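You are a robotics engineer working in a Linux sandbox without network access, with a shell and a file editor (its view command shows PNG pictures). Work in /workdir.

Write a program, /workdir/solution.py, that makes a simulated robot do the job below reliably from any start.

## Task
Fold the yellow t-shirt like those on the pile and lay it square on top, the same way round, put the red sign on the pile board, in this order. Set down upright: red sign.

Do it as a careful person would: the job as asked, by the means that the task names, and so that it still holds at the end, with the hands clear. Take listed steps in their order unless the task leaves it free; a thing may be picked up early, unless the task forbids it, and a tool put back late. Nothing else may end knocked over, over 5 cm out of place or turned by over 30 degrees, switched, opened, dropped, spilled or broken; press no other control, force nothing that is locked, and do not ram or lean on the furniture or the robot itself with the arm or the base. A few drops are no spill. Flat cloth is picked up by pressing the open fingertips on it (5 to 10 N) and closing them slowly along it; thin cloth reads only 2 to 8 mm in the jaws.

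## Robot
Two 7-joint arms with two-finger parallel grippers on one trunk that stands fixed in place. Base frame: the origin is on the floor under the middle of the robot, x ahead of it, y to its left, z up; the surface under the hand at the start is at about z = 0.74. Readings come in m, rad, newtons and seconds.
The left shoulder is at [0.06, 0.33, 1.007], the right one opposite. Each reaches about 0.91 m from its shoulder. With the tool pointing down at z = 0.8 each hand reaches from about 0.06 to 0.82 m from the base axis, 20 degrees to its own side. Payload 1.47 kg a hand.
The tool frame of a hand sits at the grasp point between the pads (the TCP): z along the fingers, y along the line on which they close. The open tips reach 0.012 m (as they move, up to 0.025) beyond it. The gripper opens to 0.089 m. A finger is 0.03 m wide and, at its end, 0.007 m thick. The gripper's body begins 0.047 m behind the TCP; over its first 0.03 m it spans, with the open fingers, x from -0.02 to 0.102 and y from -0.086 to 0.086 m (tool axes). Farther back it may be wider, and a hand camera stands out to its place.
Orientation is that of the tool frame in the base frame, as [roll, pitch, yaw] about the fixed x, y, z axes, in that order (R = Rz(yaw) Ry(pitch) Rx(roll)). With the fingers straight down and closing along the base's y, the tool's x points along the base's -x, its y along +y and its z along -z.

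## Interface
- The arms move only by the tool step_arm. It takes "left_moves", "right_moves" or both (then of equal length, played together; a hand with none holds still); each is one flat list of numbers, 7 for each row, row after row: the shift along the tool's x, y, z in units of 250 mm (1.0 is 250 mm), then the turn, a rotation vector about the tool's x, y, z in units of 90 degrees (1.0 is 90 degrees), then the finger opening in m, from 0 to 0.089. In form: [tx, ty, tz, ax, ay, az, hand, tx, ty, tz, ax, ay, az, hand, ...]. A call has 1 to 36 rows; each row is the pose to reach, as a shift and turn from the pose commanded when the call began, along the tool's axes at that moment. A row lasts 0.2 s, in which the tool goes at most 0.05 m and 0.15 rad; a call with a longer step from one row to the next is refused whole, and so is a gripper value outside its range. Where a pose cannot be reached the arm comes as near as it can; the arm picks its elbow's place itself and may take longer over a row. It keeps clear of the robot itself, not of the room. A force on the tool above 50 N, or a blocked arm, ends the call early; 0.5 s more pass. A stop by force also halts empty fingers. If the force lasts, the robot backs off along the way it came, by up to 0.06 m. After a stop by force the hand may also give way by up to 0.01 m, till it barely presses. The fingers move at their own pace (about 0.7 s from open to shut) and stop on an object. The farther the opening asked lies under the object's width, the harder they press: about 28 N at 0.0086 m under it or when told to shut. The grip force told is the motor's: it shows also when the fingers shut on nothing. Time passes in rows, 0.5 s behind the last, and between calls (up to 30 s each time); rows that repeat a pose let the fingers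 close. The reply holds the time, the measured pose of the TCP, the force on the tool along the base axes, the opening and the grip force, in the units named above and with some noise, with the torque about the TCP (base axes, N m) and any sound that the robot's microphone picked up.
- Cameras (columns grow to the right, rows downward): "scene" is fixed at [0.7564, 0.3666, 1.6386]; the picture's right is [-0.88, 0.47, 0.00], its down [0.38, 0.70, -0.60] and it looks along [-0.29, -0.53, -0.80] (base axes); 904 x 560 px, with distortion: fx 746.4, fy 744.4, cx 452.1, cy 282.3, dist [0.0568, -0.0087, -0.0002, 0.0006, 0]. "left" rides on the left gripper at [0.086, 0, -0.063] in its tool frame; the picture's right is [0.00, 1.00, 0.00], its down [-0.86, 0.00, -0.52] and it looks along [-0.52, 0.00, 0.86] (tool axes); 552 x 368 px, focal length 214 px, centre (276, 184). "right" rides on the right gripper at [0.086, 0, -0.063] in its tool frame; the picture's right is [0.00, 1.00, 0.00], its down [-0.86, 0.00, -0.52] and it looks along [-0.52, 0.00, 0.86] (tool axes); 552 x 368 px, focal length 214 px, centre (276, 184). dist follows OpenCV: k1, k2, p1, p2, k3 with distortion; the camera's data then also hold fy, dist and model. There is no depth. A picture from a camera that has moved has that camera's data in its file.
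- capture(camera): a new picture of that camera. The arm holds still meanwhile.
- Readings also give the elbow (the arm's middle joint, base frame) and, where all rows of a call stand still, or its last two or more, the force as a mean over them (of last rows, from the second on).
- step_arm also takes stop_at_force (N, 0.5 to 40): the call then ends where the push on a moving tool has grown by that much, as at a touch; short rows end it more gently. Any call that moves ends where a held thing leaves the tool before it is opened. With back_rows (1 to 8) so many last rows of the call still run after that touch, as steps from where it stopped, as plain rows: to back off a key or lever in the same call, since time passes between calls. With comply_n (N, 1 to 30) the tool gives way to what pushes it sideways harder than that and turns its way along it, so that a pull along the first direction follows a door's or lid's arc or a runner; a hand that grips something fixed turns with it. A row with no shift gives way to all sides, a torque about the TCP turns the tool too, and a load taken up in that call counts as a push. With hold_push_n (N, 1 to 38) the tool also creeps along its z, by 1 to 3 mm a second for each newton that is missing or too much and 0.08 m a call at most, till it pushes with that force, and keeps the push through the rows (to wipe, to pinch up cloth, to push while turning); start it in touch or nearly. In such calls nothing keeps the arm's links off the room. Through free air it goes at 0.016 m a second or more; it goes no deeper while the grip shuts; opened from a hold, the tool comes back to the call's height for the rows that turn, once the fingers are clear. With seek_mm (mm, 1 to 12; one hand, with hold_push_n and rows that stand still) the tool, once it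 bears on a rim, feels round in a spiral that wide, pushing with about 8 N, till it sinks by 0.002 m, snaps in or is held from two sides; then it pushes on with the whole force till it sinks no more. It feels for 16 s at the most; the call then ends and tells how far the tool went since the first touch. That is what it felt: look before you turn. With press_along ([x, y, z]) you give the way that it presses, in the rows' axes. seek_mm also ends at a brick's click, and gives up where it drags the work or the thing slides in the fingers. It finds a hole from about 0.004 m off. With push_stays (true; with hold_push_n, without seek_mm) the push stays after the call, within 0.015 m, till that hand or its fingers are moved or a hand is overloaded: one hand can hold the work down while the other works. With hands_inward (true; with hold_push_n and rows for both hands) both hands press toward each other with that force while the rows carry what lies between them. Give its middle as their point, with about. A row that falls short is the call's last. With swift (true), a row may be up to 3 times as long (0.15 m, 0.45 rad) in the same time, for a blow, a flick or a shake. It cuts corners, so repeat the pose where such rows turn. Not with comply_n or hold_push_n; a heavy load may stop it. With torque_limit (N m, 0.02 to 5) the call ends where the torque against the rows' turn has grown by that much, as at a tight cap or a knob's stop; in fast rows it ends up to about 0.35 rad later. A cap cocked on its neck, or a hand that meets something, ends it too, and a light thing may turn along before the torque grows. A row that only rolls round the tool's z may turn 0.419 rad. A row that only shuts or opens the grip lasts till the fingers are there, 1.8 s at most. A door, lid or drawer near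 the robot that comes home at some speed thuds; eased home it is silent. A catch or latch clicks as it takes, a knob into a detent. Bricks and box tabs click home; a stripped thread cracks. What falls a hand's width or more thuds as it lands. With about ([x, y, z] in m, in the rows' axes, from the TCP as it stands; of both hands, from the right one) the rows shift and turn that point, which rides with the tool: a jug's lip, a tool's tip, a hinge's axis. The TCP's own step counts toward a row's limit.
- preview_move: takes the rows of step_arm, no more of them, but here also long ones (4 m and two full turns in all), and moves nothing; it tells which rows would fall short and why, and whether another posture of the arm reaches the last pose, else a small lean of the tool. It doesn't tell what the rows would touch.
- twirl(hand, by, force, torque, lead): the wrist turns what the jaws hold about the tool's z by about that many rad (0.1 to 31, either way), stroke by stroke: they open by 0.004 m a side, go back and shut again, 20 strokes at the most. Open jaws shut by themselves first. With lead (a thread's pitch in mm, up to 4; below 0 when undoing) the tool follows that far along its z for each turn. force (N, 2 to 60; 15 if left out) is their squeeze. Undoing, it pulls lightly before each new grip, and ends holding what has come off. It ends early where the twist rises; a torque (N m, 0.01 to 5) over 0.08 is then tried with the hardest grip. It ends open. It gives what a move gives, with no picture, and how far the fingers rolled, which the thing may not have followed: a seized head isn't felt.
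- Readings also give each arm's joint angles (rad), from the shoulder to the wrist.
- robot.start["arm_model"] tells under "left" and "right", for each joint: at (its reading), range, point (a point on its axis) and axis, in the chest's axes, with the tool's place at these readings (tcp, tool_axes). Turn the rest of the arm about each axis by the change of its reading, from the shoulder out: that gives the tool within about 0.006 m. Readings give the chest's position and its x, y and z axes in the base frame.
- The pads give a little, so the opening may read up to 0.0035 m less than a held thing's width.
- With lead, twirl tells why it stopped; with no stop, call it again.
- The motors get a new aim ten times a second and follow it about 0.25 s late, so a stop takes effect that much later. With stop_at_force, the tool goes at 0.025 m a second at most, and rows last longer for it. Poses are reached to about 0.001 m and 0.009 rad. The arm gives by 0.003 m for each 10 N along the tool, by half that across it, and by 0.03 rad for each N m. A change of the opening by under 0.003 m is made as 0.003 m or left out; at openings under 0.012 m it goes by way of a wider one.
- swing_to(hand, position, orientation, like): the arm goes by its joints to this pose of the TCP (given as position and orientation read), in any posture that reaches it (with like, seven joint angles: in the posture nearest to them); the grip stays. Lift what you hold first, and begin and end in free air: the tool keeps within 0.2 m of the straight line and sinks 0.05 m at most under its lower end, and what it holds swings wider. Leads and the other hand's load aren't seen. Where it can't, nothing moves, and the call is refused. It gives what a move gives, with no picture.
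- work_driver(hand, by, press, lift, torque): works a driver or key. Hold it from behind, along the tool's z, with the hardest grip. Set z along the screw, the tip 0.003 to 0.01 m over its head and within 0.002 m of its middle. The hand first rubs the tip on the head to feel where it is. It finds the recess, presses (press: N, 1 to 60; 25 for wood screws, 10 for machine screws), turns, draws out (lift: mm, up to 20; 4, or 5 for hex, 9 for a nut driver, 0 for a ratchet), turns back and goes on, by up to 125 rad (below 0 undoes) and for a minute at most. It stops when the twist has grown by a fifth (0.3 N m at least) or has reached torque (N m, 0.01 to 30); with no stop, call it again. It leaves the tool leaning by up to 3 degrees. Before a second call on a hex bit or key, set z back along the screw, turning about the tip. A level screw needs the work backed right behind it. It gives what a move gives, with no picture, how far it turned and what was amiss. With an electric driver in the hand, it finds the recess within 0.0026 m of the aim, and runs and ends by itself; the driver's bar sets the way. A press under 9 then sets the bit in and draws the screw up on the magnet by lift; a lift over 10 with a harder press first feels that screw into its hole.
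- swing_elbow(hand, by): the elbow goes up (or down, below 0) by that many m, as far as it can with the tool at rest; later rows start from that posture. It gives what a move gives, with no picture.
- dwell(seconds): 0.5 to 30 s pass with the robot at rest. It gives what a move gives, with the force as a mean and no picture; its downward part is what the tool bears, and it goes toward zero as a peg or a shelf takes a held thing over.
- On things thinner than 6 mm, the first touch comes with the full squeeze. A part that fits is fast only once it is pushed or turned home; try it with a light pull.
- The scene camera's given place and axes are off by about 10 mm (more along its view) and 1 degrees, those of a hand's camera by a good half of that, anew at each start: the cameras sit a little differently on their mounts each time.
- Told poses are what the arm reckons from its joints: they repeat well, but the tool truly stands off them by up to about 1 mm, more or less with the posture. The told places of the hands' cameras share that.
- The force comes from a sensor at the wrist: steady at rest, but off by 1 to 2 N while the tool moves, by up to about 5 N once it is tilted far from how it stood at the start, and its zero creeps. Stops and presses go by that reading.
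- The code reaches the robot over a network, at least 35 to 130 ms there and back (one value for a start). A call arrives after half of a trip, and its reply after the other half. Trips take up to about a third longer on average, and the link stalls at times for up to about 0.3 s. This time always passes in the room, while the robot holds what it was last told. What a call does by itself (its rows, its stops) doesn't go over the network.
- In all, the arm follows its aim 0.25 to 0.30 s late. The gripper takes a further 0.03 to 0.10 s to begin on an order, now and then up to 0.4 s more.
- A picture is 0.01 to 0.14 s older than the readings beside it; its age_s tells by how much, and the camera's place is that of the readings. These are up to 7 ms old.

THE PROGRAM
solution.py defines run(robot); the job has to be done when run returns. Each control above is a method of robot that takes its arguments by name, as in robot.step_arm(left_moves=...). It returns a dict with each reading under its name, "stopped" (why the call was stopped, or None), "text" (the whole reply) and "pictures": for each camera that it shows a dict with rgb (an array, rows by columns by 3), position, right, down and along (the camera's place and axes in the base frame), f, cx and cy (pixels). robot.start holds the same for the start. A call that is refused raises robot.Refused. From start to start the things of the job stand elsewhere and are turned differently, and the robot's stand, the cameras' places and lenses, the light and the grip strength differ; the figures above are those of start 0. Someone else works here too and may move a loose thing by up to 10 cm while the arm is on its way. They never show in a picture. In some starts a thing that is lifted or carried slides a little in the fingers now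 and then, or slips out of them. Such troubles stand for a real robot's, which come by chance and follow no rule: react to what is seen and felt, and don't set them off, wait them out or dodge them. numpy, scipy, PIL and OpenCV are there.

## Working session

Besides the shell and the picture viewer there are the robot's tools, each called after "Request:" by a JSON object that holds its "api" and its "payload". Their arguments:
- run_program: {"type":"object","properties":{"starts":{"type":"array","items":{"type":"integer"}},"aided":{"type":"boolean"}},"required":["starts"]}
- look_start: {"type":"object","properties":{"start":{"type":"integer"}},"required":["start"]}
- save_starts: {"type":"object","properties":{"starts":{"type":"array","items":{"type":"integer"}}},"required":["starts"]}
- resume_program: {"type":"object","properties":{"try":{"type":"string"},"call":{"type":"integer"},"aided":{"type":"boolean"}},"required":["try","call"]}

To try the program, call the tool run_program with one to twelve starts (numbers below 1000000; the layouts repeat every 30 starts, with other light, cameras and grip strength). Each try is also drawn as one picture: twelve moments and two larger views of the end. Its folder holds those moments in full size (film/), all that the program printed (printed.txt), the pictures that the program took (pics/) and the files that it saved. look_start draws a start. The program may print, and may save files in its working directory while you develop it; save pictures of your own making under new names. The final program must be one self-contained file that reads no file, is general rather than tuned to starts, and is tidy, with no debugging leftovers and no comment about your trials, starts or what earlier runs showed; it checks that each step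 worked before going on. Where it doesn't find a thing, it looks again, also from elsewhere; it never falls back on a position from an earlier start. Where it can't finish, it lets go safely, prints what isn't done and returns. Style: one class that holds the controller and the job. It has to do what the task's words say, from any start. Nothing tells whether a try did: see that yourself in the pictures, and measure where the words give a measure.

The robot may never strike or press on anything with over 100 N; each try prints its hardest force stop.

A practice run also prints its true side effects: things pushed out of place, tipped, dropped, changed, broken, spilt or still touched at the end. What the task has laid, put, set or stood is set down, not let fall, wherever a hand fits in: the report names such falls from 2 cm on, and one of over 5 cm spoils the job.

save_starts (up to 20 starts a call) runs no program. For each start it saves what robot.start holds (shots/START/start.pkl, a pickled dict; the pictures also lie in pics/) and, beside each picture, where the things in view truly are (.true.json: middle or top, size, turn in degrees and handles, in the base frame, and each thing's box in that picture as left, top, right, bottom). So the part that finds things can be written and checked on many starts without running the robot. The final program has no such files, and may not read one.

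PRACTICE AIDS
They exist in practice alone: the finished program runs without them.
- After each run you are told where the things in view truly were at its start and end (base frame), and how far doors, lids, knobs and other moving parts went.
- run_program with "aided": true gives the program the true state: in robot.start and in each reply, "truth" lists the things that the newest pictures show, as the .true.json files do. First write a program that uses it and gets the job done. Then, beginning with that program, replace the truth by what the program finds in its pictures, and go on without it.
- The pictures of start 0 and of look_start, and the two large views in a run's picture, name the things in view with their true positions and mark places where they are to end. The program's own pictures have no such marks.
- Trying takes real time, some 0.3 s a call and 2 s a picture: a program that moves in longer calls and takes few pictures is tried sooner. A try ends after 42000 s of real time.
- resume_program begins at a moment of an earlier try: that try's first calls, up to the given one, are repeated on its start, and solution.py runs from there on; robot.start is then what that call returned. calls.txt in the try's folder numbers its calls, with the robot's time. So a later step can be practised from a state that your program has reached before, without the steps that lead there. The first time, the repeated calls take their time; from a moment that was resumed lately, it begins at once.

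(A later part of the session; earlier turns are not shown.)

```bash
cd /workdir && cat src/00_head.py src/10_motion.py
```

```text
"""Fold the loose t-shirt, lay it on the pile and stand the red sign on the pile board."""

import itertools

import cv2
import numpy as np
from scipy.optimize import least_squares, minimize
from scipy.spatial.transform import Rotation

LEFT, RIGHT = HANDS = ("left", "right")
SIDE = {LEFT: 1, RIGHT: -1}
SHOULDER = {hand: np.array([0.06, SIDE[hand] * 0.33, 1.007]) for hand in HANDS}
KEEP = np.nan

TABLE = 0.74
TABLE_COLOUR = np.array([104, 130, 115])
PILE_TOP = TABLE + 0.05
SIGN_THICK = 0.0315  # seen from above, the sign is thinner than this while it stands
TIP = 0.025  # from the TCP to the fingertips
WIDE = 0.089
POSTURE = [0.1, -0.3, 0.0, 1.8, 0.0, 1.0, -1.4]  # elbow up, wrist in mid range
# Balls (x, y, z, radius) that enclose a hand, in tool axes.
HULL = np.array([
    [0, 0.02, 0.005, 0.016], [0, -0.02, 0.005, 0.016], [0, 0.04, -0.035, 0.025],
    [0, -0.04, -0.035, 0.025], [0.075, 0, -0.075, 0.035], [0, 0, -0.1, 0.055],
    [0, 0, -0.16, 0.055], [0, 0, -0.23, 0.055],
])

# Top views are maps of the table: columns run along x, rows along y.
CELL = 0.002
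ORIGIN = np.array([0.1, -0.8])
GRID = ORIGIN + CELL * np.dstack(np.meshgrid(np.arange(450), np.arange(750)))

# Half the outline of the flat shirt: (down from the collar, out from the middle).
NECK, CUFF, CUFF_LOW = (0.012, 0.064), (0.113, 0.257), (0.2, 0.2)
ARMPIT, HEM = (0.183, 0.156), (0.435, 0.153)
OUTLINE = [(0.018, 0.02), (0.0, 0.054), NECK, (0.044, 0.137), CUFF, CUFF_LOW, ARMPIT, HEM]
TRUNK = OUTLINE[:4] + [(0.1, 0.19), ARMPIT, HEM]
# How far from the middle the sides are creased, and how far short of the collar the hem ends.
CREASE_AT_SLEEVE, CREASE_AT_HEM, HEM_SHORT = 0.09, {LEFT: 0.06, RIGHT: 0.069}, 0.032


class ShirtFolder:
    """Drives both arms through the job.

    A pose is [x, y, z, yaw, lean x, lean y, opening] of the fingertips. The yaw is in degrees
    and mirrored between the hands: at 0 the camera faces the robot, at 90 the other hand.
    The lean tips the fingers from straight down toward +x and +y, in degrees.
    """

    def __init__(self, robot):
        self.robot = robot
        self.reading = robot.start
        self.pose = {hand: self.aim((0, 0), 0, 90, (0, 0), WIDE) for hand in HANDS}
        self.mount = {hand: np.zeros(6) for hand in HANDS}
        self.gain = {hand: np.ones(3) for hand in HANDS}
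        self.edge = self.lane = None  # the table's near edge (x), the middle of its free part (y)
        self.blocked = self.room = self.pile = self.chest = None
        self.laid_at = 0  # the x of the line along which the shirt was last let go
        self.troubles = (RuntimeError, robot.Refused)
        self.note(robot.start)

    # ---- Geometry ----

    @staticmethod
    def aim(xy=(KEEP, KEEP), z=KEEP, yaw=KEEP, lean=(KEEP, KEEP), grip=KEEP):
        """A pose in which whatever is left out stays as it is."""
        return np.array([xy[0], xy[1], z, yaw, lean[0], lean[1], grip], float)

    @staticmethod
    def unit(vector):
        return np.asarray(vector, float) / max(np.linalg.norm(vector), 1e-9)

    @staticmethod
    def across(vector):
        """The vector turned left by a right angle."""
        return np.array([-vector[1], vector[0]])

    @staticmethod
    def toe(hand, degrees, ahead=0):
        """The lean that tips the fingers toward the other hand."""
        return ahead, -SIDE[hand] * degrees

    @staticmethod
    def yaw_for(hand, closing, near):
        """The yaw nearest to a given one at which the jaws close along a direction."""
        yaw = SIDE[hand] * (np.degrees(np.arctan2(closing[1], closing[0])) - 90)
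        return np.clip(near + (yaw - near + 90) % 180 - 90, 0, 305)

    @staticmethod
    def tool(hand, pose):
        """The TCP and the tool's rotation at a pose."""
        lean = Rotation.from_rotvec([pose[5], -pose[4], 0], degrees=True)
        turn = lean * Rotation.from_euler("yz", [180, SIDE[hand] * pose[3]], degrees=True)
        return pose[:3] - turn.apply([0, 0, TIP]), turn

    def reaches(self, hand, pose):
        tcp, turn = self.tool(hand, pose)
        along = turn.apply([0, 0, 1])
        arm = tcp - SHOULDER[hand]
        wrist = arm - 0.247 * along - 0.076 * self.unit(arm - (arm @ along) * along)
        return np.linalg.norm(wrist) < 0.638

    def within_reach(self, hand, pose):
        """The pose, leant away from the shoulder as far as it takes, or else drawn in."""
        pose = pose.copy()
        arm = pose[:3] - SHOULDER[hand]
        outward = self.unit(arm[:2])
        stretched = outward * (np.degrees(np.arccos(-self.unit(arm)[2])) - 16)
        for _ in range(150):
            if self.reaches(hand, pose):
                break
            if np.linalg.norm(stretched - pose[4:6]) > 2:
                pose[4:6] += 2 * self.unit(stretched - pose[4:6])
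            else:
                pose[:2] -= 0.003 * outward
        return pose

    def clearance(self, poses):
        balls = []
        for hand in HANDS:
            tcp, turn = self.tool(hand, poses[hand])
            balls.append(tcp + turn.apply(HULL[:, :3]))
        apart = np.linalg.norm(balls[0][:, None] - balls[1], axis=2)
        return (apart - HULL[:, 3, None] - HULL[:, 3]).min()

    # ---- Motion ----

    def note(self, reply):
        """Take the hands' poses from a reply; the openings stay as they were ordered."""
        self.reading = reply
        for hand, pose in self.pose.items():
            turn = Rotation.from_euler("xyz", reply[hand + "_orientation"])
            along = turn.apply([0, 0, 1])
            lean = self.unit(along[:2]) * np.degrees(np.arccos(np.clip(-along[2], -1, 1)))
            upright = Rotation.from_rotvec([-lean[1], lean[0], 0], degrees=True) * turn
            ahead = upright.apply([-1, 0, 0])
            yaw = SIDE[hand] * np.degrees(np.arctan2(ahead[1], ahead[0]))
            pose[:3] = reply[hand + "_position"] + TIP * along
            pose[3] += (yaw - pose[3] + 180) % 360 - 180
            pose[4:6] = lean

    def plan(self, steps):
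        """Rows through the steps; a step maps hands to poses and may set "pace" and "rows"."""
        rows = [{hand: pose.copy() for hand, pose in self.pose.items()}]
        for step in steps:
            start, change = rows[-1], {}
            count = step.get("rows", 1)
            for hand in HANDS:
                goal = step.get(hand, start[hand])
                goal = np.where(np.isnan(goal), start[hand], goal)
                change[hand] = (self.within_reach(hand, goal) if hand in step else goal) - start[hand]
                way = np.linalg.norm(change[hand][:3]) / step.get("pace", 0.045)
                turn = (abs(change[hand][3]) + np.linalg.norm(change[hand][4:6])) / 8
                count = max(count, int(np.ceil(max(way, turn))))
            for share in np.arange(1, count + 1) / count:
                rows.append({hand: start[hand] + share * change[hand] for hand in HANDS})
        return rows[1:]

    def move(self, *steps, **options):
        """Move through the steps and tell whether the hands arrived."""
        hands = [hand for hand in HANDS if any(hand in step for step in steps)]
        rows = self.plan(steps)
        if min(map(self.clearance, rows)) < min(0, self.clearance(self.pose) - 0.002):
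            raise RuntimeError("the hands would meet")
        for first in range(0, len(rows), 36):
            part = rows[first:first + 36]
            moves = {}
            for hand in hands:
                tcp, turn = self.tool(hand, self.pose[hand])
                flat = moves[hand + "_moves"] = []
                for row in part:
                    to_tcp, to_turn = self.tool(hand, row[hand])
                    flat += list(turn.inv().apply(to_tcp - tcp) / 0.25)
                    flat += list((turn.inv() * to_turn).as_rotvec() / (np.pi / 2))
                    flat.append(min(max(row[hand][6], 0.0), WIDE))
            reply = self.robot.step_arm(**moves, **options)
            self.pose = {hand: pose.copy() for hand, pose in part[-1].items()}
            self.note(reply)
            short = max(np.linalg.norm(self.pose[hand][:3] - part[-1][hand][:3]) for hand in hands)
            if reply["stopped"] or (short > 0.01 and "hold_push_n" not in options):
                return False
        return True

    def swing_home(self, hand):
        """Bring an arm into its working posture."""
        home = self.aim((0.42, SIDE[hand] * 0.3), 1.08, 90, (0, 0), self.pose[hand][6])
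        tcp, turn = self.tool(hand, home)
        reply = self.robot.swing_to(hand=hand, position=tcp.tolist(), like=POSTURE,
                                    orientation=turn.as_euler("xyz").tolist())
        self.pose[hand] = home
        self.note(reply)

    def unwind(self):
        """Swing an empty arm back once its shoulder has crept round toward the end of its range."""
        empty = [hand for hand in HANDS if not self.holds(hand)]
        for hand in empty:
            if abs(self.reading[hand + "_joint angles"][0]) > 0.75:
                self.move({other: self.rest(other) for other in empty})
                self.swing_home(hand)

    def holds(self, hand):
        return self.pose[hand][6] < 0.001 and self.reading[hand + "_width"] > 0.0008

    def carry(self, *steps, **options):
        """Move with something in the hands, which has to stay there."""
        loaded = [hand for hand in HANDS if self.holds(hand)]
        if not self.move(*steps, **options) or not all(map(self.holds, loaded)):
            raise RuntimeError("the load slipped or the arm was stopped")

    def rest(self, hand):
        return self.aim((self.edge + 0.16, self.lane + SIDE[hand] * 0.38), 1.03, 90, (0, 0), WIDE)
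```

```bash
cd /workdir && cat src/20_vision.py src/30_table.py
```

```text
    # ---- Pictures ----

    def snap(self, hand):
        return dict(self.robot.capture(camera=hand)["pictures"][hand], hand=hand)

    def camera(self, picture, mount=None):
        """Where a picture was taken from, and its axes as columns."""
        mount = self.mount[picture["hand"]] if mount is None else mount
        axes = np.column_stack([picture["right"], picture["down"], picture["along"]])
        place = picture["position"] + axes @ mount[:3]
        return place, axes @ Rotation.from_rotvec(mount[3:]).as_matrix()

    def top_view(self, picture, height):
        """The picture laid onto a level plane, and the cells that it shows past the fingers."""
        place, axes = self.camera(picture)
        rays = (GRID - place[:2]) @ axes[:2] + (height - place[2]) * axes[2]
        depth = np.maximum(rays[..., 2], 1e-3)
        column = (picture["cx"] - 0.5 + picture["f"] * rays[..., 0] / depth).astype(np.float32)
        row = (picture["cy"] - 0.5 + picture["f"] * rays[..., 1] / depth).astype(np.float32)
        rgb = np.asarray(picture["rgb"], np.uint8)
        aside = np.abs(column - picture["cx"])
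        fingers = (row > 200) & (aside > 62) & (aside < row - 60)
        seen = (aside < rgb.shape[1] / 2 - 2) & (row > 1) & (row < 305) & ~fingers
        return cv2.remap(rgb, column, row, cv2.INTER_LINEAR, borderMode=cv2.BORDER_REPLICATE), seen

    def calibrate(self, pictures):
        """Find how the cameras sit on their mounts: rays to the same spot have to cross."""
        height = TABLE + 0.03
        sift = cv2.SIFT_create(contrastThreshold=0.01)
        features = []
        for picture in pictures:
            rgb, seen = self.top_view(picture, height)
            grey = cv2.cvtColor(rgb, cv2.COLOR_RGB2GRAY)
            points = sift.detect(grey, cv2.erode(np.uint8(seen), np.ones((7, 7))))
            points = list({point.pt: point for point in points}.values())
            for point in points:
                point.angle = 0
            points, looks = sift.compute(grey, points)
            spots = ORIGIN + CELL * np.array([point.pt for point in points]).reshape(-1, 2)
            place, axes = self.camera(picture)
            rays = (np.column_stack([spots, np.full(len(spots), height)]) - place) @ axes
            features.append((spots, rays / np.linalg.norm(rays, axis=1, keepdims=True), looks))
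        pairs = []
        for a, b in itertools.combinations(range(len(pictures)), 2):
            if min(len(features[a][0]), len(features[b][0])) < 10:
                continue
            matches = cv2.BFMatcher().knnMatch(features[a][2], features[b][2], k=2)
            found = [(best.queryIdx, best.trainIdx) for best, other in matches
                     if best.distance < 0.7 * other.distance]
            i, j = np.array(found, int).reshape(-1, 2).T
            near = np.linalg.norm(features[a][0][i] - features[b][0][j], axis=1) < 0.08
            pairs.append((a, b, features[a][1][i[near]], features[b][1][j[near]]))
        spread = np.tile([0.005] * 3 + [0.01] * 3, 2)

        def misses(values):
            mounts = dict(zip(HANDS, (values * spread).reshape(2, 6)))
            cameras = [self.camera(picture, mounts[picture["hand"]]) for picture in pictures]
            gaps = [0.3 * values]
            for a, b, rays_a, rays_b in pairs:
                across = np.cross(rays_a @ cameras[a][1].T, rays_b @ cameras[b][1].T)
                across /= np.maximum(np.linalg.norm(across, axis=1, keepdims=True), 0.1)
                gaps.append(across @ (cameras[a][0] - cameras[b][0]) / 0.001)
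            return np.concatenate(gaps)

        values = np.zeros(12)
        for scale in (3.0, 0.7):
            values = least_squares(misses, values, loss="cauchy", f_scale=scale).x
        self.mount = dict(zip(HANDS, (values * spread).reshape(2, 6)))

    def balance(self, pictures):
        """Cancel each camera's colour cast and brightness; nothing on the table is less red than its top."""
        middle = (np.abs(GRID[..., 0] - 0.6) < 0.18) & (np.abs(GRID[..., 1]) < 0.5)
        for hand in HANDS:
            views = [self.top_view(picture, TABLE) for picture in pictures if picture["hand"] == hand]
            rgb = np.concatenate([view[seen & middle] for view, seen in views])
            low, high = np.percentile(rgb[:, 0], [15, 55])
            self.gain[hand] = TABLE_COLOUR / np.median(rgb[(rgb[:, 0] >= low) & (rgb[:, 0] <= high)], axis=0)

    def colours(self, pictures, height):
        """Colour masks of a level plane, each cell from the picture that sees it steepest."""
        rgb = np.zeros(GRID.shape[:2] + (3,), np.float32)
        least = np.full(GRID.shape[:2], np.inf)
        for picture in pictures:
            view, seen = self.top_view(picture, height)
            place = self.camera(picture)[0]
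            slant = np.linalg.norm(GRID - place[:2], axis=2) / (place[2] - height)
            steeper = seen & (slant < least)
            rgb[steeper], least[steeper] = view[steeper] * self.gain[picture["hand"]], slant[steeper]
        red, green, blue = np.moveaxis(cv2.GaussianBlur(rgb, (0, 0), 0.7) + 4, 2, 0)
        warmth, yellowness = (red - green) / (red + green), (green - blue) / (green + blue)
        seen = np.isfinite(least)
        return {
            "seen": seen,
            "yellow": seen & (yellowness > 0.29) & (warmth > -0.09) & (warmth < 0.22),
            "green": seen & (warmth < -0.05) & (yellowness < 0.25) & (green > 30) & (red < 180),
            "red": seen & (warmth > 0.25) & (yellowness < 0.14) & (red > 55),
        }

    # ---- Masks ----

    @staticmethod
    def distance(mask):
        """Each cell's distance from a mask."""
        return CELL * cv2.distanceTransform(np.uint8(~mask), cv2.DIST_L2, 5)

    @staticmethod
    def area(mask):
        return np.count_nonzero(mask) * CELL ** 2

    @staticmethod
    def closed(mask):
        return cv2.morphologyEx(np.uint8(mask), cv2.MORPH_CLOSE, np.ones((5, 5))) > 0

    @staticmethod
    def polygon(corners):
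        mask = np.zeros(GRID.shape[:2], np.uint8)
        cv2.fillPoly(mask, [np.int32(np.round(16 * (corners - ORIGIN) / CELL))], 1, shift=4)
        return mask > 0

    @staticmethod
    def cell(point):
        index = np.round((point - ORIGIN) / CELL).astype(int)[::-1]
        return tuple(np.clip(index, 0, np.array(GRID.shape[:2]) - 1))

    def blobs(self, mask, least_area):
        """A mask's separate parts with their holes filled, the largest first."""
        mask = cv2.morphologyEx(np.uint8(mask), cv2.MORPH_OPEN, np.ones((3, 3)))
        contours = cv2.findContours(mask, cv2.RETR_EXTERNAL, cv2.CHAIN_APPROX_SIMPLE)[0]
        return [self.polygon(ORIGIN + CELL * contour[:, 0])
                for contour in sorted(contours, key=cv2.contourArea, reverse=True)
                if cv2.contourArea(contour) * CELL ** 2 > least_area]

    def rectangle(self, mask):
        """The middle, the long axis, and the length and width of the rectangle round a mask."""
        middle, size, angle = cv2.minAreaRect(np.float32(GRID[mask]))
        axis = np.array([np.cos(np.radians(angle)), np.sin(np.radians(angle))])
        axis = axis if size[0] > size[1] else self.across(axis)
        return np.array(middle), axis, np.array(sorted(size, reverse=True))

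    def local(self, origin, axis):
        """Each cell's place along an axis and to the left of it."""
        return (GRID - origin) @ axis, (GRID - origin) @ self.across(axis)

    # ---- The table ----

    def survey(self):
        """Look round: calibrate the cameras, and find the table's edge, the pile and room to work."""
        for hand in (RIGHT, LEFT):
            self.swing_home(hand)
        pictures = []
        for x, y, z, yaw, ahead, toe in [
            (0.48, 0.18, 1.0, 30, -10, 10), (0.55, 0.25, 1.03, 90, 10, 30),
            (0.52, 0.17, 1.0, 200, 25, 0), (0.56, 0.15, 0.98, 270, 10, -5),
            (0.55, 0.36, 1.03, 130, 5, 15),
        ]:
            self.move({hand: self.aim((x, SIDE[hand] * y), z, yaw, self.toe(hand, toe, ahead), WIDE)
                       for hand in HANDS})
            pictures += [self.snap(hand) for hand in HANDS]
        self.calibrate(pictures)
        self.balance(pictures)
        view = self.colours(pictures, TABLE)
        top = view["green"][np.abs(GRID[:, 0, 1]) < 0.35].mean(axis=0) > 0.4
        yellow = self.blobs(view["yellow"] & (GRID[..., 0] < GRID[0, top.argmax(), 0] + 0.6), 0.015)
        if not top.any() or len(yellow) < 2:
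            raise RuntimeError("the table with its shirts isn't in sight")
        self.edge = GRID[0, top.argmax(), 0]
        pile = min(yellow, key=lambda blob: view["green"][self.distance(blob) < 0.02].mean())
        self.pile = self.rectangle(pile)
        self.blocked = np.zeros(GRID.shape[:2], bool)
        self.map_room(view)
        self.measure_pile()

    def map_room(self, view):
        """Mark what stands on the table, and find the middle of the widest free lane."""
        loose = view["yellow"] & ~self.on_pile(0.03) | view["red"]
        shown = view["seen"] & (self.distance(loose) > 0.015)
        things = cv2.morphologyEx(np.uint8(shown & ~view["green"]), cv2.MORPH_OPEN, np.ones((4, 4)))
        self.blocked[shown] = things[shown]
        self.blocked &= np.abs(GRID[..., 0] - self.edge - 0.265) < 0.255
        # The pile's board is flat; anything else may be tall and overhang its foot.
        tall = self.blocked & ~self.on_pile(0.15)
        self.room = np.minimum(self.distance(self.blocked) - 0.01, self.distance(tall) - 0.035)
        taken = (self.room[:, GRID[0, :, 0] < self.edge + 0.46] < 0).any(axis=1)
        width = self.distance((taken | (np.abs(GRID[:, 0, 1]) > 0.45))[:, None])
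        self.lane = GRID[width.argmax(), 0, 1]

    def over_pile(self):
        """A picture from straight above the pile."""
        self.move({RIGHT: self.aim(self.pile[0] - [0.04, 0.05], 0.99, 90, self.toe(RIGHT, 25), WIDE)})
        return self.snap(RIGHT)

    def pile_top(self, height):
        """The pile's mask, and the middle of the print that shows on it."""
        view = self.colours([self.over_pile()], height)
        near = self.blobs(view["yellow"] & (np.linalg.norm(GRID - self.pile[0], axis=2) < 0.25), 0.018)
        if not near:
            raise RuntimeError("the pile isn't in sight")
        hull = self.polygon(cv2.convexHull(np.float32(GRID[near[0]]))[:, 0])
        prints = self.blobs(view["green"] & (self.distance(~hull) > 0.006), 0.0008)
        return near[0], GRID[prints[0]].mean(axis=0) if prints else None

    def measure_pile(self):
        """The pile's middle, the direction of its collars, and its length and width."""
        mask, self.chest = self.pile_top(PILE_TOP - 0.01)
        if self.chest is None:
            raise RuntimeError("the pile's top shirt can't be made out")
        middle, axis, size = self.rectangle(mask)
        self.pile = middle, axis * np.sign(axis @ (middle - self.chest)), size

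    def on_pile(self, margin):
        middle, axis, size = self.pile
        along, aside = self.local(middle, axis)
        return (np.abs(along) < size[0] / 2 + margin) & (np.abs(aside) < size[1] / 2 + margin)

    def find_shirt(self, view, least_area=0.008):
        blobs = self.blobs(self.closed(view["yellow"] & ~self.on_pile(0.025)), least_area)
        return blobs[0] if blobs else None

    def look(self, height=0.004):
        """The shirt's mask from above, and whether the print on its chest shows."""
        for shift in (0, 0.2, -0.2):
            self.move({hand: self.aim((self.edge + 0.22, self.lane + shift + SIDE[hand] * 0.17), 1.04,
                                      90, self.toe(hand, 20), WIDE) for hand in HANDS})
            view = self.colours([self.snap(hand) for hand in HANDS], TABLE + height)
            shirt = self.find_shirt(view)
            if shirt is not None:
                self.map_room(view)
                return shirt, self.area(shirt & view["green"]) > 0.0006
        raise RuntimeError("the shirt isn't in sight")

    # ---- The sign ----

    def see_sign(self):
        """The sign's middle, long axis and size in a new picture of the right hand, or None."""
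        red = self.colours([self.snap(RIGHT)], TABLE + 0.022)["red"]
        blobs = self.blobs(self.closed(red) & (np.abs(GRID[..., 0] - self.edge - 0.27) < 0.29), 0.0006)
        return self.rectangle(blobs[0]) if blobs else None

    def sign_top(self, picture, middle, axis):
        """Where the fallen sign's top points. Its label is a word, a gap and a figure."""
        along, aside = self.local(middle, axis)
        band = np.abs(aside) < 0.007
        red, green, _ = self.top_view(picture, TABLE + 0.022)[0][band].T + 1.0
        pale = np.array([(green / red)[np.abs(along[band] - place) < 0.002].mean()
                         for place in np.linspace(-0.025, 0.025, 51)])
        label = np.flatnonzero(pale >= (pale.min() + pale.max()) / 2)
        inside = np.linspace(label[0], label[-1], 41)[6:-6].astype(int)
        return self.across(axis if pale[inside].argmin() > len(inside) / 2 else -axis)

    def search_sign(self):
        self.move({RIGHT: self.aim(z=max(self.pose[RIGHT][2], 0.93)), LEFT: self.rest(LEFT)})
        self.unwind()
        for x, y in ((0.12, -0.36), (0.12, -0.58), (0.12, -0.1), (0.32, -0.4), (0.3, -0.05)):
            self.move({RIGHT: self.aim((self.edge + x, y), 1.0, 90, self.toe(RIGHT, 15), WIDE)})
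            sign = self.see_sign()
            if sign is not None:
                return sign
        raise RuntimeError("the sign isn't in sight")

    def grip_sign(self):
        """Go down over the sign, shut the jaws, and tell whether they hold it."""
        if self.move({RIGHT: self.aim(z=TABLE + 0.014)}, stop_at_force=6):
            self.move({RIGHT: self.aim(grip=0), "rows": 2})
            if self.reading["right_width"] > 0.015:
                return True
        self.move({RIGHT: self.aim(grip=WIDE)}, {RIGHT: self.aim(z=TABLE + 0.13)})
        return False

    def set_sign_down(self, opening):
        if self.holds(RIGHT):
            self.move({RIGHT: self.aim(z=TABLE + 0.009)}, stop_at_force=4)
        self.move({RIGHT: self.aim(grip=opening), "rows": 2}, {RIGHT: self.aim(z=TABLE + 0.1), "pace": 0.025},
                  {RIGHT: self.aim(z=TABLE + 0.15, lean=(0, 0), grip=WIDE)})

    def erect_sign(self, middle, axis):
        """Take the fallen sign by its ends, the camera over its top, and tip it back onto its foot."""
        top = self.sign_top(self.snap(RIGHT), middle, axis)
        yaw = np.clip((205 - np.degrees(np.arctan2(top[1], top[0]))) % 360 - 25, 0, 305)
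        self.move({RIGHT: self.aim(middle, TABLE + 0.1, yaw, grip=WIDE)}, {RIGHT: self.aim(z=TABLE + 0.05)})
        if self.grip_sign():
            spot = self.edge + 0.06, min(middle[1], -0.35)
            self.move({RIGHT: self.aim(z=TABLE + 0.044)}, {RIGHT: self.aim(spot, yaw=90), "pace": 0.015},
                      {RIGHT: self.aim(z=TABLE + 0.05, lean=self.toe(RIGHT, 68))})
            self.set_sign_down(WIDE)

    def take_sign(self):
        """Grip the upright sign across its faces, wherever it is by the time the hand gets there."""
        sign = None
        for _ in range(12):
            middle, axis, _ = sign or self.search_sign()
            hover = self.aim(middle, TABLE + 0.07, self.yaw_for(RIGHT, self.across(axis), 100), (0, 0), 0.07)
            self.move({RIGHT: hover + [0, 0, 0.06, 0, 0, 0, 0]}, {RIGHT: hover})
            sign = self.see_sign()
            if sign is None or np.linalg.norm(sign[0] - middle) > 0.006 or abs(sign[1] @ axis) < 0.99:
                continue
            if sign[2][1] > SIGN_THICK:
                self.erect_sign(*sign[:2])
            elif self.grip_sign():
                return
            sign = None
        raise RuntimeError("the sign couldn't be picked up")

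    def move_sign(self, spot, axis):
        """Carry the sign low over the table to a spot, and tell whether it stands upright there."""
        self.take_sign()
        yaw = self.yaw_for(RIGHT, self.across(axis), 100)
        way = [(self.edge + 0.06, self.pose[RIGHT][1]), (self.edge + 0.06, spot[1]), spot]
        self.move({RIGHT: self.aim(z=TABLE + 0.042)},
                  *({RIGHT: self.aim(xy, yaw=yaw), "pace": 0.015} for xy in way))
        held = self.holds(RIGHT)
        self.set_sign_down(0.045)
        sign = self.see_sign()
        return held and sign and np.linalg.norm(sign[0] - spot) < 0.015 and sign[2][1] < SIGN_THICK

    def park_sign(self):
        """Get the sign out of the way of the sleeves."""
        free = (self.distance(self.blocked) > 0.07) & (GRID[..., 1] < self.lane - 0.44)
        spots = GRID[free & (np.abs(GRID[..., 0] - self.edge - 0.08) < 0.025)]
        if len(spots):
            spot = spots[np.linalg.norm(spots - [self.edge + 0.07, self.lane - 0.5], axis=1).argmin()]
            any(self.move_sign(spot, np.array([0, 1])) for _ in range(4))

    def place_sign(self):
        """Stand the sign on the bare part of the board."""
        for _ in range(6):
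            view = self.colours([self.over_pile()], TABLE + 0.009)
            boards = self.blobs(view["seen"] & ~view["green"] & ~view["red"] & self.on_pile(0.13), 0.04)
            if not boards:
                continue
            middle, axis, _ = self.pile
            room = np.minimum(self.distance(~boards[0]), self.distance(view["yellow"]) - 0.02)
            along, aside = self.local(middle, axis)
            room = np.where((np.abs(aside) < 0.05) & (along < 0) & ~self.on_pile(0), room, 0)
            best = (room - 0.1 * np.abs(aside)).argmax()
            if room.flat[best] > 0.015 and self.move_sign(GRID.reshape(-1, 2)[best], self.across(axis)):
                return
        raise RuntimeError("the sign doesn't stand on the board")
```

```bash
cd /workdir && cat src/40_cloth.py src/50_job.py
```

```text
    # ---- Handling cloth ----

    def pinch_pose(self, hand, point, wanted, tilt, facing):
        """Fingertips on the table at a point, and their closing direction.

        As the reach demands, the hand is tilted about its closing line, and then turned.
        """
        for turn in np.radians([0, 15, -15, 30, -30, 45, -45, 60, -60]):
            closing = np.cos(turn) * wanted + np.sin(turn) * self.across(wanted)
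            ahead = self.across(closing)
            ahead *= np.sign(ahead @ (point - SHOULDER[hand][:2]))
            for degrees in range(tilt, 50, 4):
                sine = np.sin(np.radians(degrees))
                pose = self.aim(point + 0.02 * sine * ahead, TABLE + 0.015 * sine,
                                self.yaw_for(hand, closing, facing), degrees * ahead, 0)
                if self.reaches(hand, pose + [*(0.02 * closing), 0.03, 0, 0, 0, 0]):
                    return pose, closing
        raise RuntimeError("the cloth lies out of reach")

    def has_room(self, point):
        return self.room[self.cell(point)] > 0

    def pinch(self, spots, opening=0.04, sweep=True, tilt=0, facing=130, height=0.003):
        """Pinch up cloth that lies so high; spots maps hands to a point and the closing direction.

        With sweep, one finger stays on the point and the other comes in from that direction,
        so that an edge is taken without pulling at the rest.
        """
        shut, start = {}, {}
        for hand, (point, closing) in spots.items():
            shut[hand], closing = self.pinch_pose(hand, point, closing, tilt, facing)
            middle = point + sweep * closing * opening / 2
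            tips = middle + closing * opening / 2, middle - closing * opening / 2
            if TABLE + height < PILE_TOP and not all(map(self.has_room, tips)):
                raise RuntimeError("there is no room for the fingers")
            start[hand] = shut[hand] + [*(middle - point), height + 0.002, 0, 0, 0, opening]
        self.unwind()
        idle = {hand: self.rest(hand) for hand in HANDS if hand not in spots and not self.holds(hand)}
        above = lambda lift: {hand: start[hand] + [0, 0, lift, 0, 0, 0, 0] for hand in spots}
        if not self.move({**idle, **above(0.12)}, above(0.06)):
            raise RuntimeError("the hand was stopped on its way down")
        self.move(start, stop_at_force=8)
        if any(self.pose[hand][2] > start[hand][2] + 0.018 for hand in spots):
            self.move(above(0.12))
            return False
        closed = {hand: self.aim(shut[hand][:2], grip=0) for hand in spots}
        self.move({hand: self.aim() for hand in spots} | {"rows": 2}, closed | {"rows": 5}, closed,
                  hold_push_n=7)
        if all(map(self.holds, spots)):
            return True
        self.let_go({hand: np.zeros(2) for hand in spots})
        return False

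    def let_go(self, strokes):
        """Open the hands, stroke the pinched edge down flat, and lift them off."""
        ends = {hand: self.pose[hand][:2] + stroke for hand, stroke in strokes.items()}
        self.move({hand: self.aim(grip=0.022) for hand in ends},
                  {hand: self.aim(end, grip=0.03) for hand, end in ends.items()} | {"pace": 0.02},
                  {hand: self.aim(z=self.pose[hand][2] + 0.12) for hand in ends})

    def abreast(self, x, z, span, ahead=0, toe=25):
        """Poses that hold a line square across the lane."""
        return {hand: self.aim((x, self.lane + SIDE[hand] * span / 2), z, 90, self.toe(hand, toe, ahead))
                for hand in HANDS}

    def stretch(self, x, z, span, most, force):
        """Lift what both hands hold, and draw them apart until it is taut; give their distance."""
        self.carry({hand: self.aim(z=max(self.pose[hand][2], TABLE + 0.1)) for hand in HANDS},
                   self.abreast(x, z, span, 20))
        if abs(self.reading["left_ft_force"][1] - self.reading["right_ft_force"][1]) < force:
            self.move(self.abreast(x, z, most, 20) | {"pace": 0.01}, stop_at_force=force)
        if not all(map(self.holds, HANDS)):
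            raise RuntimeError("the shirt slipped")
        return self.pose[LEFT][1] - self.pose[RIGHT][1]

    def lay_down(self, span, drop, end):
        """Lay what hangs between the hands onto the table, drawing it toward the robot."""
        far = min(end + drop + 0.08, self.edge + 0.46)
        self.carry(self.abreast(far, TABLE + drop + 0.06, span, 45) | {"pace": 0.03},
                   self.abreast(far, TABLE + drop + 0.05, span, 45) | {"rows": 2},
                   self.abreast(end + 0.065, TABLE + 0.07, span, 5) | {"pace": 0.04},
                   self.abreast(end, TABLE + 0.02, span) | {"pace": 0.03})
        self.let_go({hand: np.array([-0.04, 0]) for hand in HANDS})
        self.laid_at = end

    def pinch_corner(self, hand, shirt, direction):
        """Pinch the shirt's farthest point in a direction."""
        free = (self.room > 0.02) & (GRID[..., 0] > self.edge + 0.03)
        points = GRID[shirt & free & (np.linalg.norm(GRID - SHOULDER[hand][:2], axis=2) < 0.845)]
        if not len(points):
            raise RuntimeError("the shirt doesn't lie free on the table")
        reach = points @ direction
        end = points[reach > reach.max() - 0.003].mean(axis=0)
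        outward = self.unit(end - points[np.linalg.norm(points - end, axis=1) < 0.04].mean(axis=0))
        ahead = self.unit(outward + 2 * self.unit(end - SHOULDER[hand][:2]))
        return self.pinch({hand: (end - 0.016 * outward, self.across(ahead))}, 0.045, sweep=False)

    def take_lowest(self, holder, height):
        """Let the shirt hang from one hand, lay out its tail, and pinch the tip with the other."""
        hand = RIGHT if holder == LEFT else LEFT
        self.carry({holder: self.aim(z=self.pose[holder][2] + 0.09), hand: self.rest(hand)},
                   {holder: self.aim((self.edge + 0.36, self.lane), 1.28, 110, self.toe(holder, 10, 55))},
                   {holder: self.aim((self.edge / 2 + 0.16, self.lane + SIDE[holder] * 0.11), TABLE + height,
                                     lean=self.toe(holder, 20))})
        for _ in range(3):
            self.move({hand: self.aim((self.edge + 0.25, self.lane + SIDE[hand] * 0.15), 1.0, 90,
                                      self.toe(hand, 20), WIDE)})
            shirt = self.find_shirt(self.colours([self.snap(hand)], TABLE + 0.004), 0.002)
            if shirt is not None and self.pinch_corner(hand, shirt, [0.95, SIDE[hand] * 0.3]):
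                return
        raise RuntimeError("the shirt's lowest corner couldn't be pinched")

    # ---- Spreading ----

    def shirt_outline(self, half, place):
        """An outline laid with its collar at (x, y) and its length at an angle."""
        points = np.array(half + [(down, -out) for down, out in half[::-1]])
        axis = np.array([np.cos(place[2]), np.sin(place[2])])
        return place[:2] + points @ np.array([axis, self.across(axis)])

    def fit(self, mismatch, guess, steps):
        simplex = np.vstack([guess, guess + np.diag(steps)])
        result = minimize(mismatch, guess, method="Nelder-Mead",
                          options={"initial_simplex": simplex, "xatol": 5e-4, "fatol": 1e-3})
        return result.x, result.fun

    def fit_diagonal(self, shirt, line):
        """Match the shirt as it lies when it was held by a cuff and the opposite hem corner."""
        beyond = GRID[..., 0] > line + 0.08

        def mismatch(place):
            model = self.polygon(self.shirt_outline(OUTLINE, place))
            return self.area((model ^ shirt) & beyond) / max(self.area(shirt & beyond), 0.01)

        fits = []
        for side in (1, -1):
            cuff, hem = np.array(CUFF) * [1, side], np.array(HEM) * [1, -side]
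            angle = -side * np.pi / 2 - np.arctan2(*(cuff - hem)[::-1])
            middle = Rotation.from_euler("z", angle).apply([*(cuff + hem) / 2, 0])[:2]
            guess = np.array([line - middle[0], self.lane - middle[1], angle])
            place, left_over = self.fit(mismatch, guess, [0.015, 0.015, 0.08])
            fits.append((place, left_over + (abs(place[2] - angle) > 0.4)))
        return min(fits, key=lambda found: found[1])

    def fit_flat(self, shirt):
        """Match the shirt as it lies flat with its collar near, whatever its sleeves do."""
        def mismatch(place):
            missing = self.polygon(self.shirt_outline(TRUNK, place)) & ~shirt
            extra = shirt & ~self.polygon(self.shirt_outline(OUTLINE, place))
            return self.area(missing | extra) / self.area(shirt)

        points = GRID[shirt]
        guess = np.array([points[:, 0].max() - HEM[0], points[:, 1].mean(), 0])
        return self.fit(mismatch, guess, [0.015, 0.015, 0.08])

    def edge_near(self, shirt, point, outward):
        """Where the shirt really ends on the line through a point."""
        along, aside = self.local(point, outward)
        strip = shirt & (np.abs(aside) < 0.006) & (np.abs(along) < 0.04)
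        if not strip.any() or along[strip].max() > 0.035:
            raise RuntimeError("the shirt's edge isn't where it should be")
        return point + outward * along[strip].max()

    def take_diagonal(self, shirt, face_up):
        """Get hold of two opposite corners, stretch the shirt between them, and lay it down.

        The shirt ends face down if the left hand has the wearer's right side.
        """
        points = GRID[shirt] - GRID[shirt].mean(axis=0)
        heaped = self.area(shirt) < 0.075
        farthest = self.unit(points[np.linalg.norm(points, axis=1).argmax()])
        if not self.pinch_corner(LEFT, shirt, farthest if heaped else [0.7, -0.7 if face_up else 0.7]):
            return
        self.take_lowest(LEFT, 0.09 if heaped else 0.22)
        if heaped:
            self.let_go({LEFT: np.zeros(2)})
            self.take_lowest(RIGHT, 0.22)
        span = np.linalg.norm(self.pose[LEFT][:3] - self.pose[RIGHT][:3])
        span = self.stretch(self.edge + 0.25, 1.12, span, 0.58, 2.5) - 0.01
        in_the_way = (self.room < 0) & (np.abs(np.abs(GRID[..., 1] - self.lane) - span / 2) < 0.01)
        end = np.clip(GRID[in_the_way][:, 0].min(initial=1) - 0.02 - self.edge, 0.05, 0.08 if span > 0.49 else 0.12)
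        self.lay_down(span, 0.28, self.edge + end)

    def lay_by_shoulders(self, shirt, place, hold, depth):
        """Take the shirt by its top edge, so far out from the middle, and lay it flat, collar near."""
        seam = self.unit(np.subtract(OUTLINE[3], NECK))
        top = CUFF + self.unit(np.subtract(OUTLINE[3], CUFF)) * (CUFF[1] - hold) / 0.867
        points = self.shirt_outline([top, top + self.across(seam)], place)
        spots = {}
        ends = [(points[0], points[1] - points[0]), (points[3], points[2] - points[3])]
        for hand, (point, outward) in zip(HANDS, sorted(ends, key=lambda end: -end[0][1])):
            spots[hand] = self.edge_near(shirt, point, outward) - depth * outward, outward
        if not self.pinch(spots, depth + 0.015, facing=100):
            return False
        span = np.linalg.norm(self.pose[LEFT][:2] - self.pose[RIGHT][:2])
        span = self.stretch(self.edge + 0.3, 1.2, span, span + 0.03, 2.5)
        self.lay_down(span, HEM[0] - top[0], self.edge + top[0] + depth)
        return True

    def shoulders_flat(self, shirt, place):
        top = self.polygon(self.shirt_outline(OUTLINE[:4] + [ARMPIT], place))
        return self.distance(shirt)[top].max() < 0.018

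    def spread(self):
        """Bring the shirt to lie flat and face down; give its collar's place and its long axis."""
        lays, gripped = 0, True
        for _ in range(24):
            shirt, face_up = self.look()
            flat, flaw = self.fit_flat(shirt)
            diagonal, diagonal_flaw = self.fit_diagonal(shirt, max(self.laid_at, self.edge))
            if flaw < 0.022 + 0.01 * lays and not face_up and self.shoulders_flat(shirt, flat):
                return flat[:2], np.array([np.cos(flat[2]), np.sin(flat[2])])
            lays += 1
            try:
                if diagonal_flaw < 0.1 and lays <= 2:
                    gripped = self.lay_by_shoulders(shirt, diagonal, 0.145, 0.02 if gripped else 0.026)
                elif flaw < 0.14 and not face_up and lays <= 4:
                    gripped = self.lay_by_shoulders(shirt, flat, *((0.18, 0.016) if gripped else (0.165, 0.024)))
                else:
                    lays = 0
                    self.take_diagonal(shirt, face_up)
            except self.troubles:
                self.put_down()
        raise RuntimeError("the shirt couldn't be spread")

    # ---- Folding ----

    def fold_over(self, goals, height, stroke, toe):
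        """Carry what the hands pinch over to their goals in a low arc, and lay it down."""
        steps, strokes = [{} for _ in range(6)], {}
        for hand, goal in goals.items():
            start, way = self.pose[hand], goal - self.pose[hand][:2]
            strokes[hand] = stroke * self.unit(way)
            for step, angle in zip(steps, np.linspace(0, np.pi, 7)[1:]):
                share = (1 - np.cos(angle)) / 2
                rise = share * height + 0.3 * np.linalg.norm(way) * np.sin(angle)
                lean = start[4:6] + share * (self.toe(hand, toe) - start[4:6] if toe else 0)
                step[hand] = self.aim(start[:2] + share * way, start[2] + rise, lean=lean)
        self.carry(*steps)
        self.let_go(strokes)

    def fold_side(self, hand, collar, axis):
        """Fold in one side: first the hem corner, then the sleeve, then whatever still sticks out."""
        outward = SIDE[hand] * self.across(axis)
        down, out = self.local(collar, axis)
        out = SIDE[hand] * out

        def tip(mask):
            score = np.where(mask, out, -1)
            return np.array([np.clip(down[score > score.max() - 0.003].mean(), 0.03, HEM[0] - 0.02), score.max()])

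        shirt, _ = self.look()
        parts = [(np.abs(down - HEM[0] + 0.03) < 0.008, CREASE_AT_HEM[hand]),
                 ((down > CUFF[0] - 0.015) & (down < 0.25), CREASE_AT_SLEEVE)]
        todo = [(part, crease, tip(shirt & part)) for part, crease in parts]
        misses = 0
        for _ in range(7):
            part, crease, unfolded = todo[0] if todo else (True, CREASE_AT_SLEEVE, tip(shirt))
            if not todo and unfolded[1] < crease + 0.025:
                return
            end = collar + tip(shirt & part) @ [axis, outward]
            inset = 0.024 + 0.008 * misses
            while inset < 0.09 and not self.has_room(end + (0.043 - inset) * outward):
                inset += 0.005
            misses += 1
            if self.pinch({hand: (end - inset * outward, outward)}, height=0.005):
                goal = collar + unfolded[0] * axis + (2 * crease - unfolded[1] + inset) * outward
                self.fold_over({hand: goal}, 0.014, 0.025, 0)
                todo, misses = todo[1:], 0
            shirt, _ = self.look()
        raise RuntimeError("a side of the shirt doesn't stay folded")

    def fold_half(self, collar, axis):
        """Fold the hem up to the shoulders."""
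        down, out = self.local(collar, axis)
        for inset in (0.025, 0.032, 0.04):
            shirt, _ = self.look()
            end = out[shirt & (np.abs(down - down[shirt].max() + 0.035) < 0.008)]
            half = max(np.ptp(end) / 2 - inset - 0.003, 0.044)
            spots, goals = {}, {}
            for hand in HANDS:
                outward = SIDE[hand] * self.across(axis)
                aside = (end.min() + end.max()) / 2 + SIDE[hand] * half
                hem = down[shirt & (np.abs(out - aside) < 0.01)].max(initial=0.3)
                spots[hand] = collar + (hem - inset) * axis + aside * self.across(axis), self.unit(axis + outward)
                goals[hand] = collar + (HEM_SHORT + inset + HEM[0] - min(hem, HEM[0])) * axis + half * outward
            if self.pinch(spots, tilt=40, facing=170, height=0.006):
                self.fold_over(goals, 0.02, 0, 32)
                return
        raise RuntimeError("the hem couldn't be pinched")

    # ---- Stacking ----

    def misfit(self, shirt, axis):
        """By how much the folded shirt differs in size from the pile, or falls short of a rectangle."""
        size = np.array([np.ptp(place[shirt]) for place in self.local(ORIGIN, axis)])
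        return max(np.abs(size - self.pile[2] - 0.005).max(), (size.prod() - self.area(shirt)) / size[0])

    def take_by_crease(self, collar, axis, tolerance):
        """Pinch the folded shirt at its crease, and give the length of its front."""
        down, out = self.local(collar, axis)
        for _ in range(3):
            shirt, _ = self.look(0.012)
            if self.misfit(shirt, axis) > tolerance:
                raise RuntimeError("the shirt isn't folded neatly")
            middle = np.mean(np.percentile(out[shirt], [5, 95]))
            spots = {}
            for hand in HANDS:
                aside = middle + SIDE[hand] * 0.062
                crease = down[shirt & (np.abs(out - aside) < 0.01)].max(initial=0)
                spots[hand] = collar + (crease - 0.03) * axis + aside * self.across(axis), axis
            if self.pinch(spots, 0.05, tilt=8, facing=270, height=0.012):
                return np.clip(down[shirt & (np.abs(out - middle) < 0.01)].max() + 0.012, 0.21, 0.25)
        raise RuntimeError("the folded shirt couldn't be pinched")

    def stack(self, axis, length):
        """Lift the folded shirt by its crease and lay it onto the pile, which turns it face up."""
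        middle, ahead, _ = self.pile
        drop, far, near = length - 0.03, length / 2, 0.03 - length / 2

        def over(along, z, lean):
            return {hand: self.aim(middle + along * ahead + SIDE[hand] * 0.062 * self.across(ahead), z,
                                   self.yaw_for(hand, ahead, 270),
                                   lean * ahead - SIDE[hand] * 8 * self.across(ahead)) for hand in HANDS}

        self.carry({hand: self.aim(self.pose[hand][:2] - 0.06 * axis, TABLE + 0.14) for hand in HANDS},
                   {hand: self.aim(z=PILE_TOP + drop + 0.05) for hand in HANDS},
                   over(0, PILE_TOP + drop + 0.05, 30), over(far + 0.015, PILE_TOP + drop + 0.035, 60),
                   over(far + 0.015, PILE_TOP + drop + 0.025, 60) | {"rows": 2},
                   over(near + 0.04, PILE_TOP + 0.05, 15) | {"pace": 0.03},
                   over(near, PILE_TOP + 0.02, 10) | {"pace": 0.02})
        self.let_go({hand: -0.04 * ahead for hand in HANDS})

    def offset_on_pile(self):
        """How far the shirt reaches past the pile's edges, or its print lies from the one below."""
        self.move({LEFT: self.rest(LEFT)})
        mask, chest = self.pile_top(PILE_TOP + 0.008)
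        middle, axis, size = self.pile
        past = max(np.abs(place[mask]).max() - half for place, half in zip(self.local(middle, axis), size / 2))
        if chest is None:
            return np.inf
        return max(past, 0.7 * abs((chest - self.chest) @ axis), abs((chest - self.chest) @ self.across(axis)))

    def unstack(self):
        """Take the shirt off the pile again, and tell whether it came."""
        middle, axis, _ = self.pile
        for aside in (0, 0.05, -0.05):
            spot = middle - 0.05 * axis + aside * self.across(axis)
            if self.pinch({RIGHT: (spot, self.across(axis))}, 0.06, sweep=False, height=0.075):
                self.put_down()
                return True
        return False

    # ---- The job ----

    def put_down(self):
        """Leave the shirt lying in the lane, with both hands open above it."""
        loaded = [hand for hand in HANDS if self.holds(hand)][:1]
        for hand in HANDS:
            if hand not in loaded:
                self.move({hand: self.aim(grip=max(self.pose[hand][6], 0.03))},
                          {hand: self.aim(z=max(self.pose[hand][2], 0.92))}, {hand: self.rest(hand)})
        self.unwind()
        for hand in loaded:
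            self.move({hand: self.aim(z=max(self.pose[hand][2], 1.05))},
                      {hand: self.aim((self.edge + 0.34, self.lane), 1.2, 90, (30, 0))},
                      {hand: self.aim((self.edge + 0.16, self.lane), TABLE + 0.05, lean=(0, 0))})
            self.let_go({hand: np.zeros(2)})
            self.move({hand: self.rest(hand)})

    def fold_and_stack(self, attempts=4):
        """Get the shirt onto the pile, starting over after a bad result; tell whether it lies neatly."""
        for attempt in range(attempts):
            last, carried = attempt == attempts - 1, False
            try:
                collar, axis = self.spread()
                for hand in HANDS:
                    self.fold_side(hand, collar, axis)
                self.fold_half(collar, axis)
                self.measure_pile()
                length = self.take_by_crease(collar, axis, np.inf if last else 0.025)
                carried = True
                self.stack(axis, length)
                neat = self.offset_on_pile() < 0.015 + 0.002 * attempt
                if neat or last or not self.unstack():
                    return neat
            except self.troubles as trouble:
                print("Starting over:", trouble)
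                dropped = carried and not any(map(self.holds, HANDS))
                self.put_down()
                if dropped:
                    self.unstack()
        raise RuntimeError("the shirt couldn't be folded")

    def do_job(self):
        undone = ["the shirt isn't folded neatly on the pile", "the sign isn't on the board"]
        try:
            self.survey()
            self.park_sign()
            if self.fold_and_stack():
                undone.pop(0)
            self.place_sign()
            undone.pop()
            self.move({hand: self.rest(hand) for hand in HANDS})
        except self.troubles as trouble:
            print("Stopped:", trouble)
            self.give_up()
        print("Not done: " + "; ".join(undone) if undone else "Done.")

    def give_up(self):
        """Lower whatever is still held, let go, and lift the hands clear."""
        for hand in HANDS:
            try:
                if self.holds(hand):
                    self.move({hand: self.aim(z=TABLE + 0.012)}, stop_at_force=4)
                self.move({hand: self.aim(grip=0.06), "rows": 3}, {hand: self.aim(z=max(self.pose[hand][2], 0.98))})
            except self.troubles as trouble:
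                print(f"The {hand} hand couldn't be drawn back:", trouble)
```

```bash
cd /workdir && cat dev_log.py starts.py | head -60; cat sm.py; cat piles.py; ls runs | tail -30
```

```text
# ======== development wrapper ========
import time as _time
_LOG = open("log.txt", "w")
def log(*a): _LOG.write(" ".join(map(str, a)) + "\n"); _LOG.flush()
class Spy:
    def __init__(s, robot): s.r = robot; s.start = robot.start; s.Refused = robot.Refused; s.n = 0; s.truth = None
    def __getattr__(s, name):
        def call(**kw):
            t = _time.time()
            for k in kw:
                if k.endswith("_moves"): kw[k] = [float(v) for v in kw[k]]
            r = getattr(s.r, name)(**kw); s.n += 1
            if name == "capture":
                s.truth = r.get("truth")
                x = [(t["own_corners"], t["neck"], t.get("lies_open"), t["top_z"]) for t in s.truth or [] if t["name"] == "yellow t-shirt" and "own_corners" in t]
                log(f"#{s.n} pic", kw["camera"], *x)
            elif "time_s" in r:
                hs = [h for h in HANDS if h + "_moves" in kw or kw.get("hand") == h]
                n = max([len(v) // 7 for k, v in kw.items() if k.endswith("_moves")] or [0])
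                log(f"#{s.n} t={r['time_s']:.1f} real={_time.time()-t:.0f} n={n}", *[f"| {h[0]} {np.round(r[h+'_position'],3).tolist()} w={r[h+'_width']} g={r[h+'_grip_force']} f={r[h+'_ft_force']} q={np.round(r[h+'_joint angles'],1).tolist()}" for h in hs])
                for line in r["text"].split("\n"):
                    if line and not line.startswith(("time_s", "left_", "right_", "chest ", "left joints", "right joints", "truth")): log("      TEXT", line[:200])
            return r
        return call
STARTS = {(0.4527, 0.0959): 0, (0.4935, 0.0838): 1, (0.3889, 0.0451): 2, (0.3669, 0.1364): 3, (0.3863, 0.0643): 4, (0.4572, 0.0726): 5, (0.4472, 0.1186): 6, (0.4352, 0.1582): 7, (0.4282, 0.1755): 8, (0.4467, 0.1214): 9, (0.3698, 0.1286): 10, (0.4445, 0.128): 11, (0.3749, 0.1132): 12, (0.3882, 0.0516): 13, (0.3872, 0.0583): 14, (0.4467, 0.122): 15, (0.4542, 0.0874): 16, (0.3797, 0.0948): 17, (0.4609, 0.0442): 18, (0.4442, 0.1278): 19, (0.3758, 0.111): 20, (0.4455, 0.1246): 21, (0.3785, 0.1013): 22, (0.4426, 0.1373): 23, (0.435, 0.1567): 24, (0.3838, 0.0777): 25, (0.507, 0.0594): 26, (0.4498, 0.1082): 27, (0.3861, 0.0692): 28, (0.3786, 0.1003): 29}
import sys,re,glob
for n in sys.argv[2:]:
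    out=[]; k=0
    for l in open(f'runs/{sys.argv[1]}_start{n}/log.txt'):
        w=l.split()
        if l.startswith('#'): k=w[0]
        elif l.startswith('FIT'): out.append(f'{k}:f{w[-2]}/d{w[-1]}')
        elif l.startswith('PINCH'): out.append('p' if w[-1]=='True' else 'PFAIL')
        elif l.startswith('SWING') and k not in (0,'#1'): out.append('~'+w[1][0])
        elif l.startswith('LOOK'): out.append('*' if 'True' in l else '') 
        elif l.startswith(('RELAY','TROUBLE','Runtime','NOTE')) or 'Error' in l or 'Refused' in l: out.append('['+l.strip()[:70].replace('RELAY ','')+']')
        elif 'TEXT' in l and 'changed by as much' not in l: out.append(f'<{k} {l.strip()[5:75]}>')
    print(n,' '.join(x for x in out if x).replace('[NOTE ','[').replace('(0.145, 0.02)','S').replace('(0.18, 0.016)','R').replace('[TROUBLE None]',''))
"""piles.py RUN: every package and its result on the pile"""
from view import *
ims=[]; K=1.55
for d in sorted(glob.glob(f'runs/{sys.argv[1]}_start*')):
    try: ev=events(d); b=folder(d,ev)
    except Exception: continue
    for i,e in enumerate(ev):
        if e.get('line','').startswith('NOTE package'): pk=[x for x in ev[:i] if x['kind']=='pic'][-2:]; j=i; pl=e['line']
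        if not e.get('line','').startswith('NOTE offset'): continue
        before=[x for x in ev[:j] if x['kind']=='pic'][-3]
        b.over_pile=lambda:load(before); b.measure_pile(); c=b.pile[0]
        p=[x for x in ev[:i] if x['kind']=='pic'][-1]; b.over_pile=lambda:load(p); mask,chest=b.pile_top(PILE_TOP+0.008)
        im=disp(b.top_view(load(p),0.80)[0],(c[0]-.15,c[0]+.16),(c[1]-.14,c[1]+.14),K)
        f=lambda q:np.int32([[(c[1]+.14-y)/CELL*K,(c[0]+.16-x)/CELL*K] for x,y in q])
        cv2.polylines(im,[f([c+s*b.pile[1]*b.pile[2][0]/2+t*b.across(b.pile[1])*b.pile[2][1]/2 for s,t in ((1,1),(1,-1),(-1,-1),(-1,1))])],True,(0,0,255),1)
        cv2.circle(im,tuple(map(int,f([b.chest])[0])),2,(0,0,255),-1)
        cv2.putText(im,d.split('start')[1]+' '+e['line'][12:],(3,12),0,0.45,(255,255,255),1)
        m=b.find_shirt(b.colours([load(x) for x in pk],TABLE+0.012)); y=GRID[m][:,1].mean()
        ims.append(np.hstack([disp(merged(b,[load(x) for x in pk],TABLE+0.015),(b.edge-.03,b.edge+.28),(y-.12,y+.12),K)[:len(im)],im[:int(round(155*K))]]))
        al,asd=b.local(c,b.pile[1]); t=p['truth']; loc=lambda q:'(%d %d)'%(1e3*(np.array(q[:2])-c)@b.pile[1],1e3*(np.array(q[:2])-c)@b.across(b.pile[1]))
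        s=chest-b.chest if chest is not None else np.zeros(2)
        print(d[5:],'star %d %d'%(1e3*s@b.pile[1],1e3*s@b.across(b.pile[1])),'past far %d near %d left %d right %d'%tuple(1e3*(np.array([al[mask].max(),-al[mask].min(),asd[mask].max(),-asd[mask].min()])-np.repeat(b.pile[2],2)/2)),*(['neck',loc(t[1]),'hem',loc(t[0][0]),loc(t[0][1]),'top',t[3]] if t else []))
cv2.imwrite('v/a.png',tile(ims,4))
010_start0
010_start1
010_start11
010_start12
010_start29
010_start8
011_start0
011_start1
011_start11
011_start12
011_start14
011_start19
011_start2
011_start24
011_start29
011_start3
011_start7
011_start8
012_start10
012_start13
012_start15
012_start16
012_start17
012_start18
012_start20
012_start4
012_start5
012_start6
012_start8
012_start9
```

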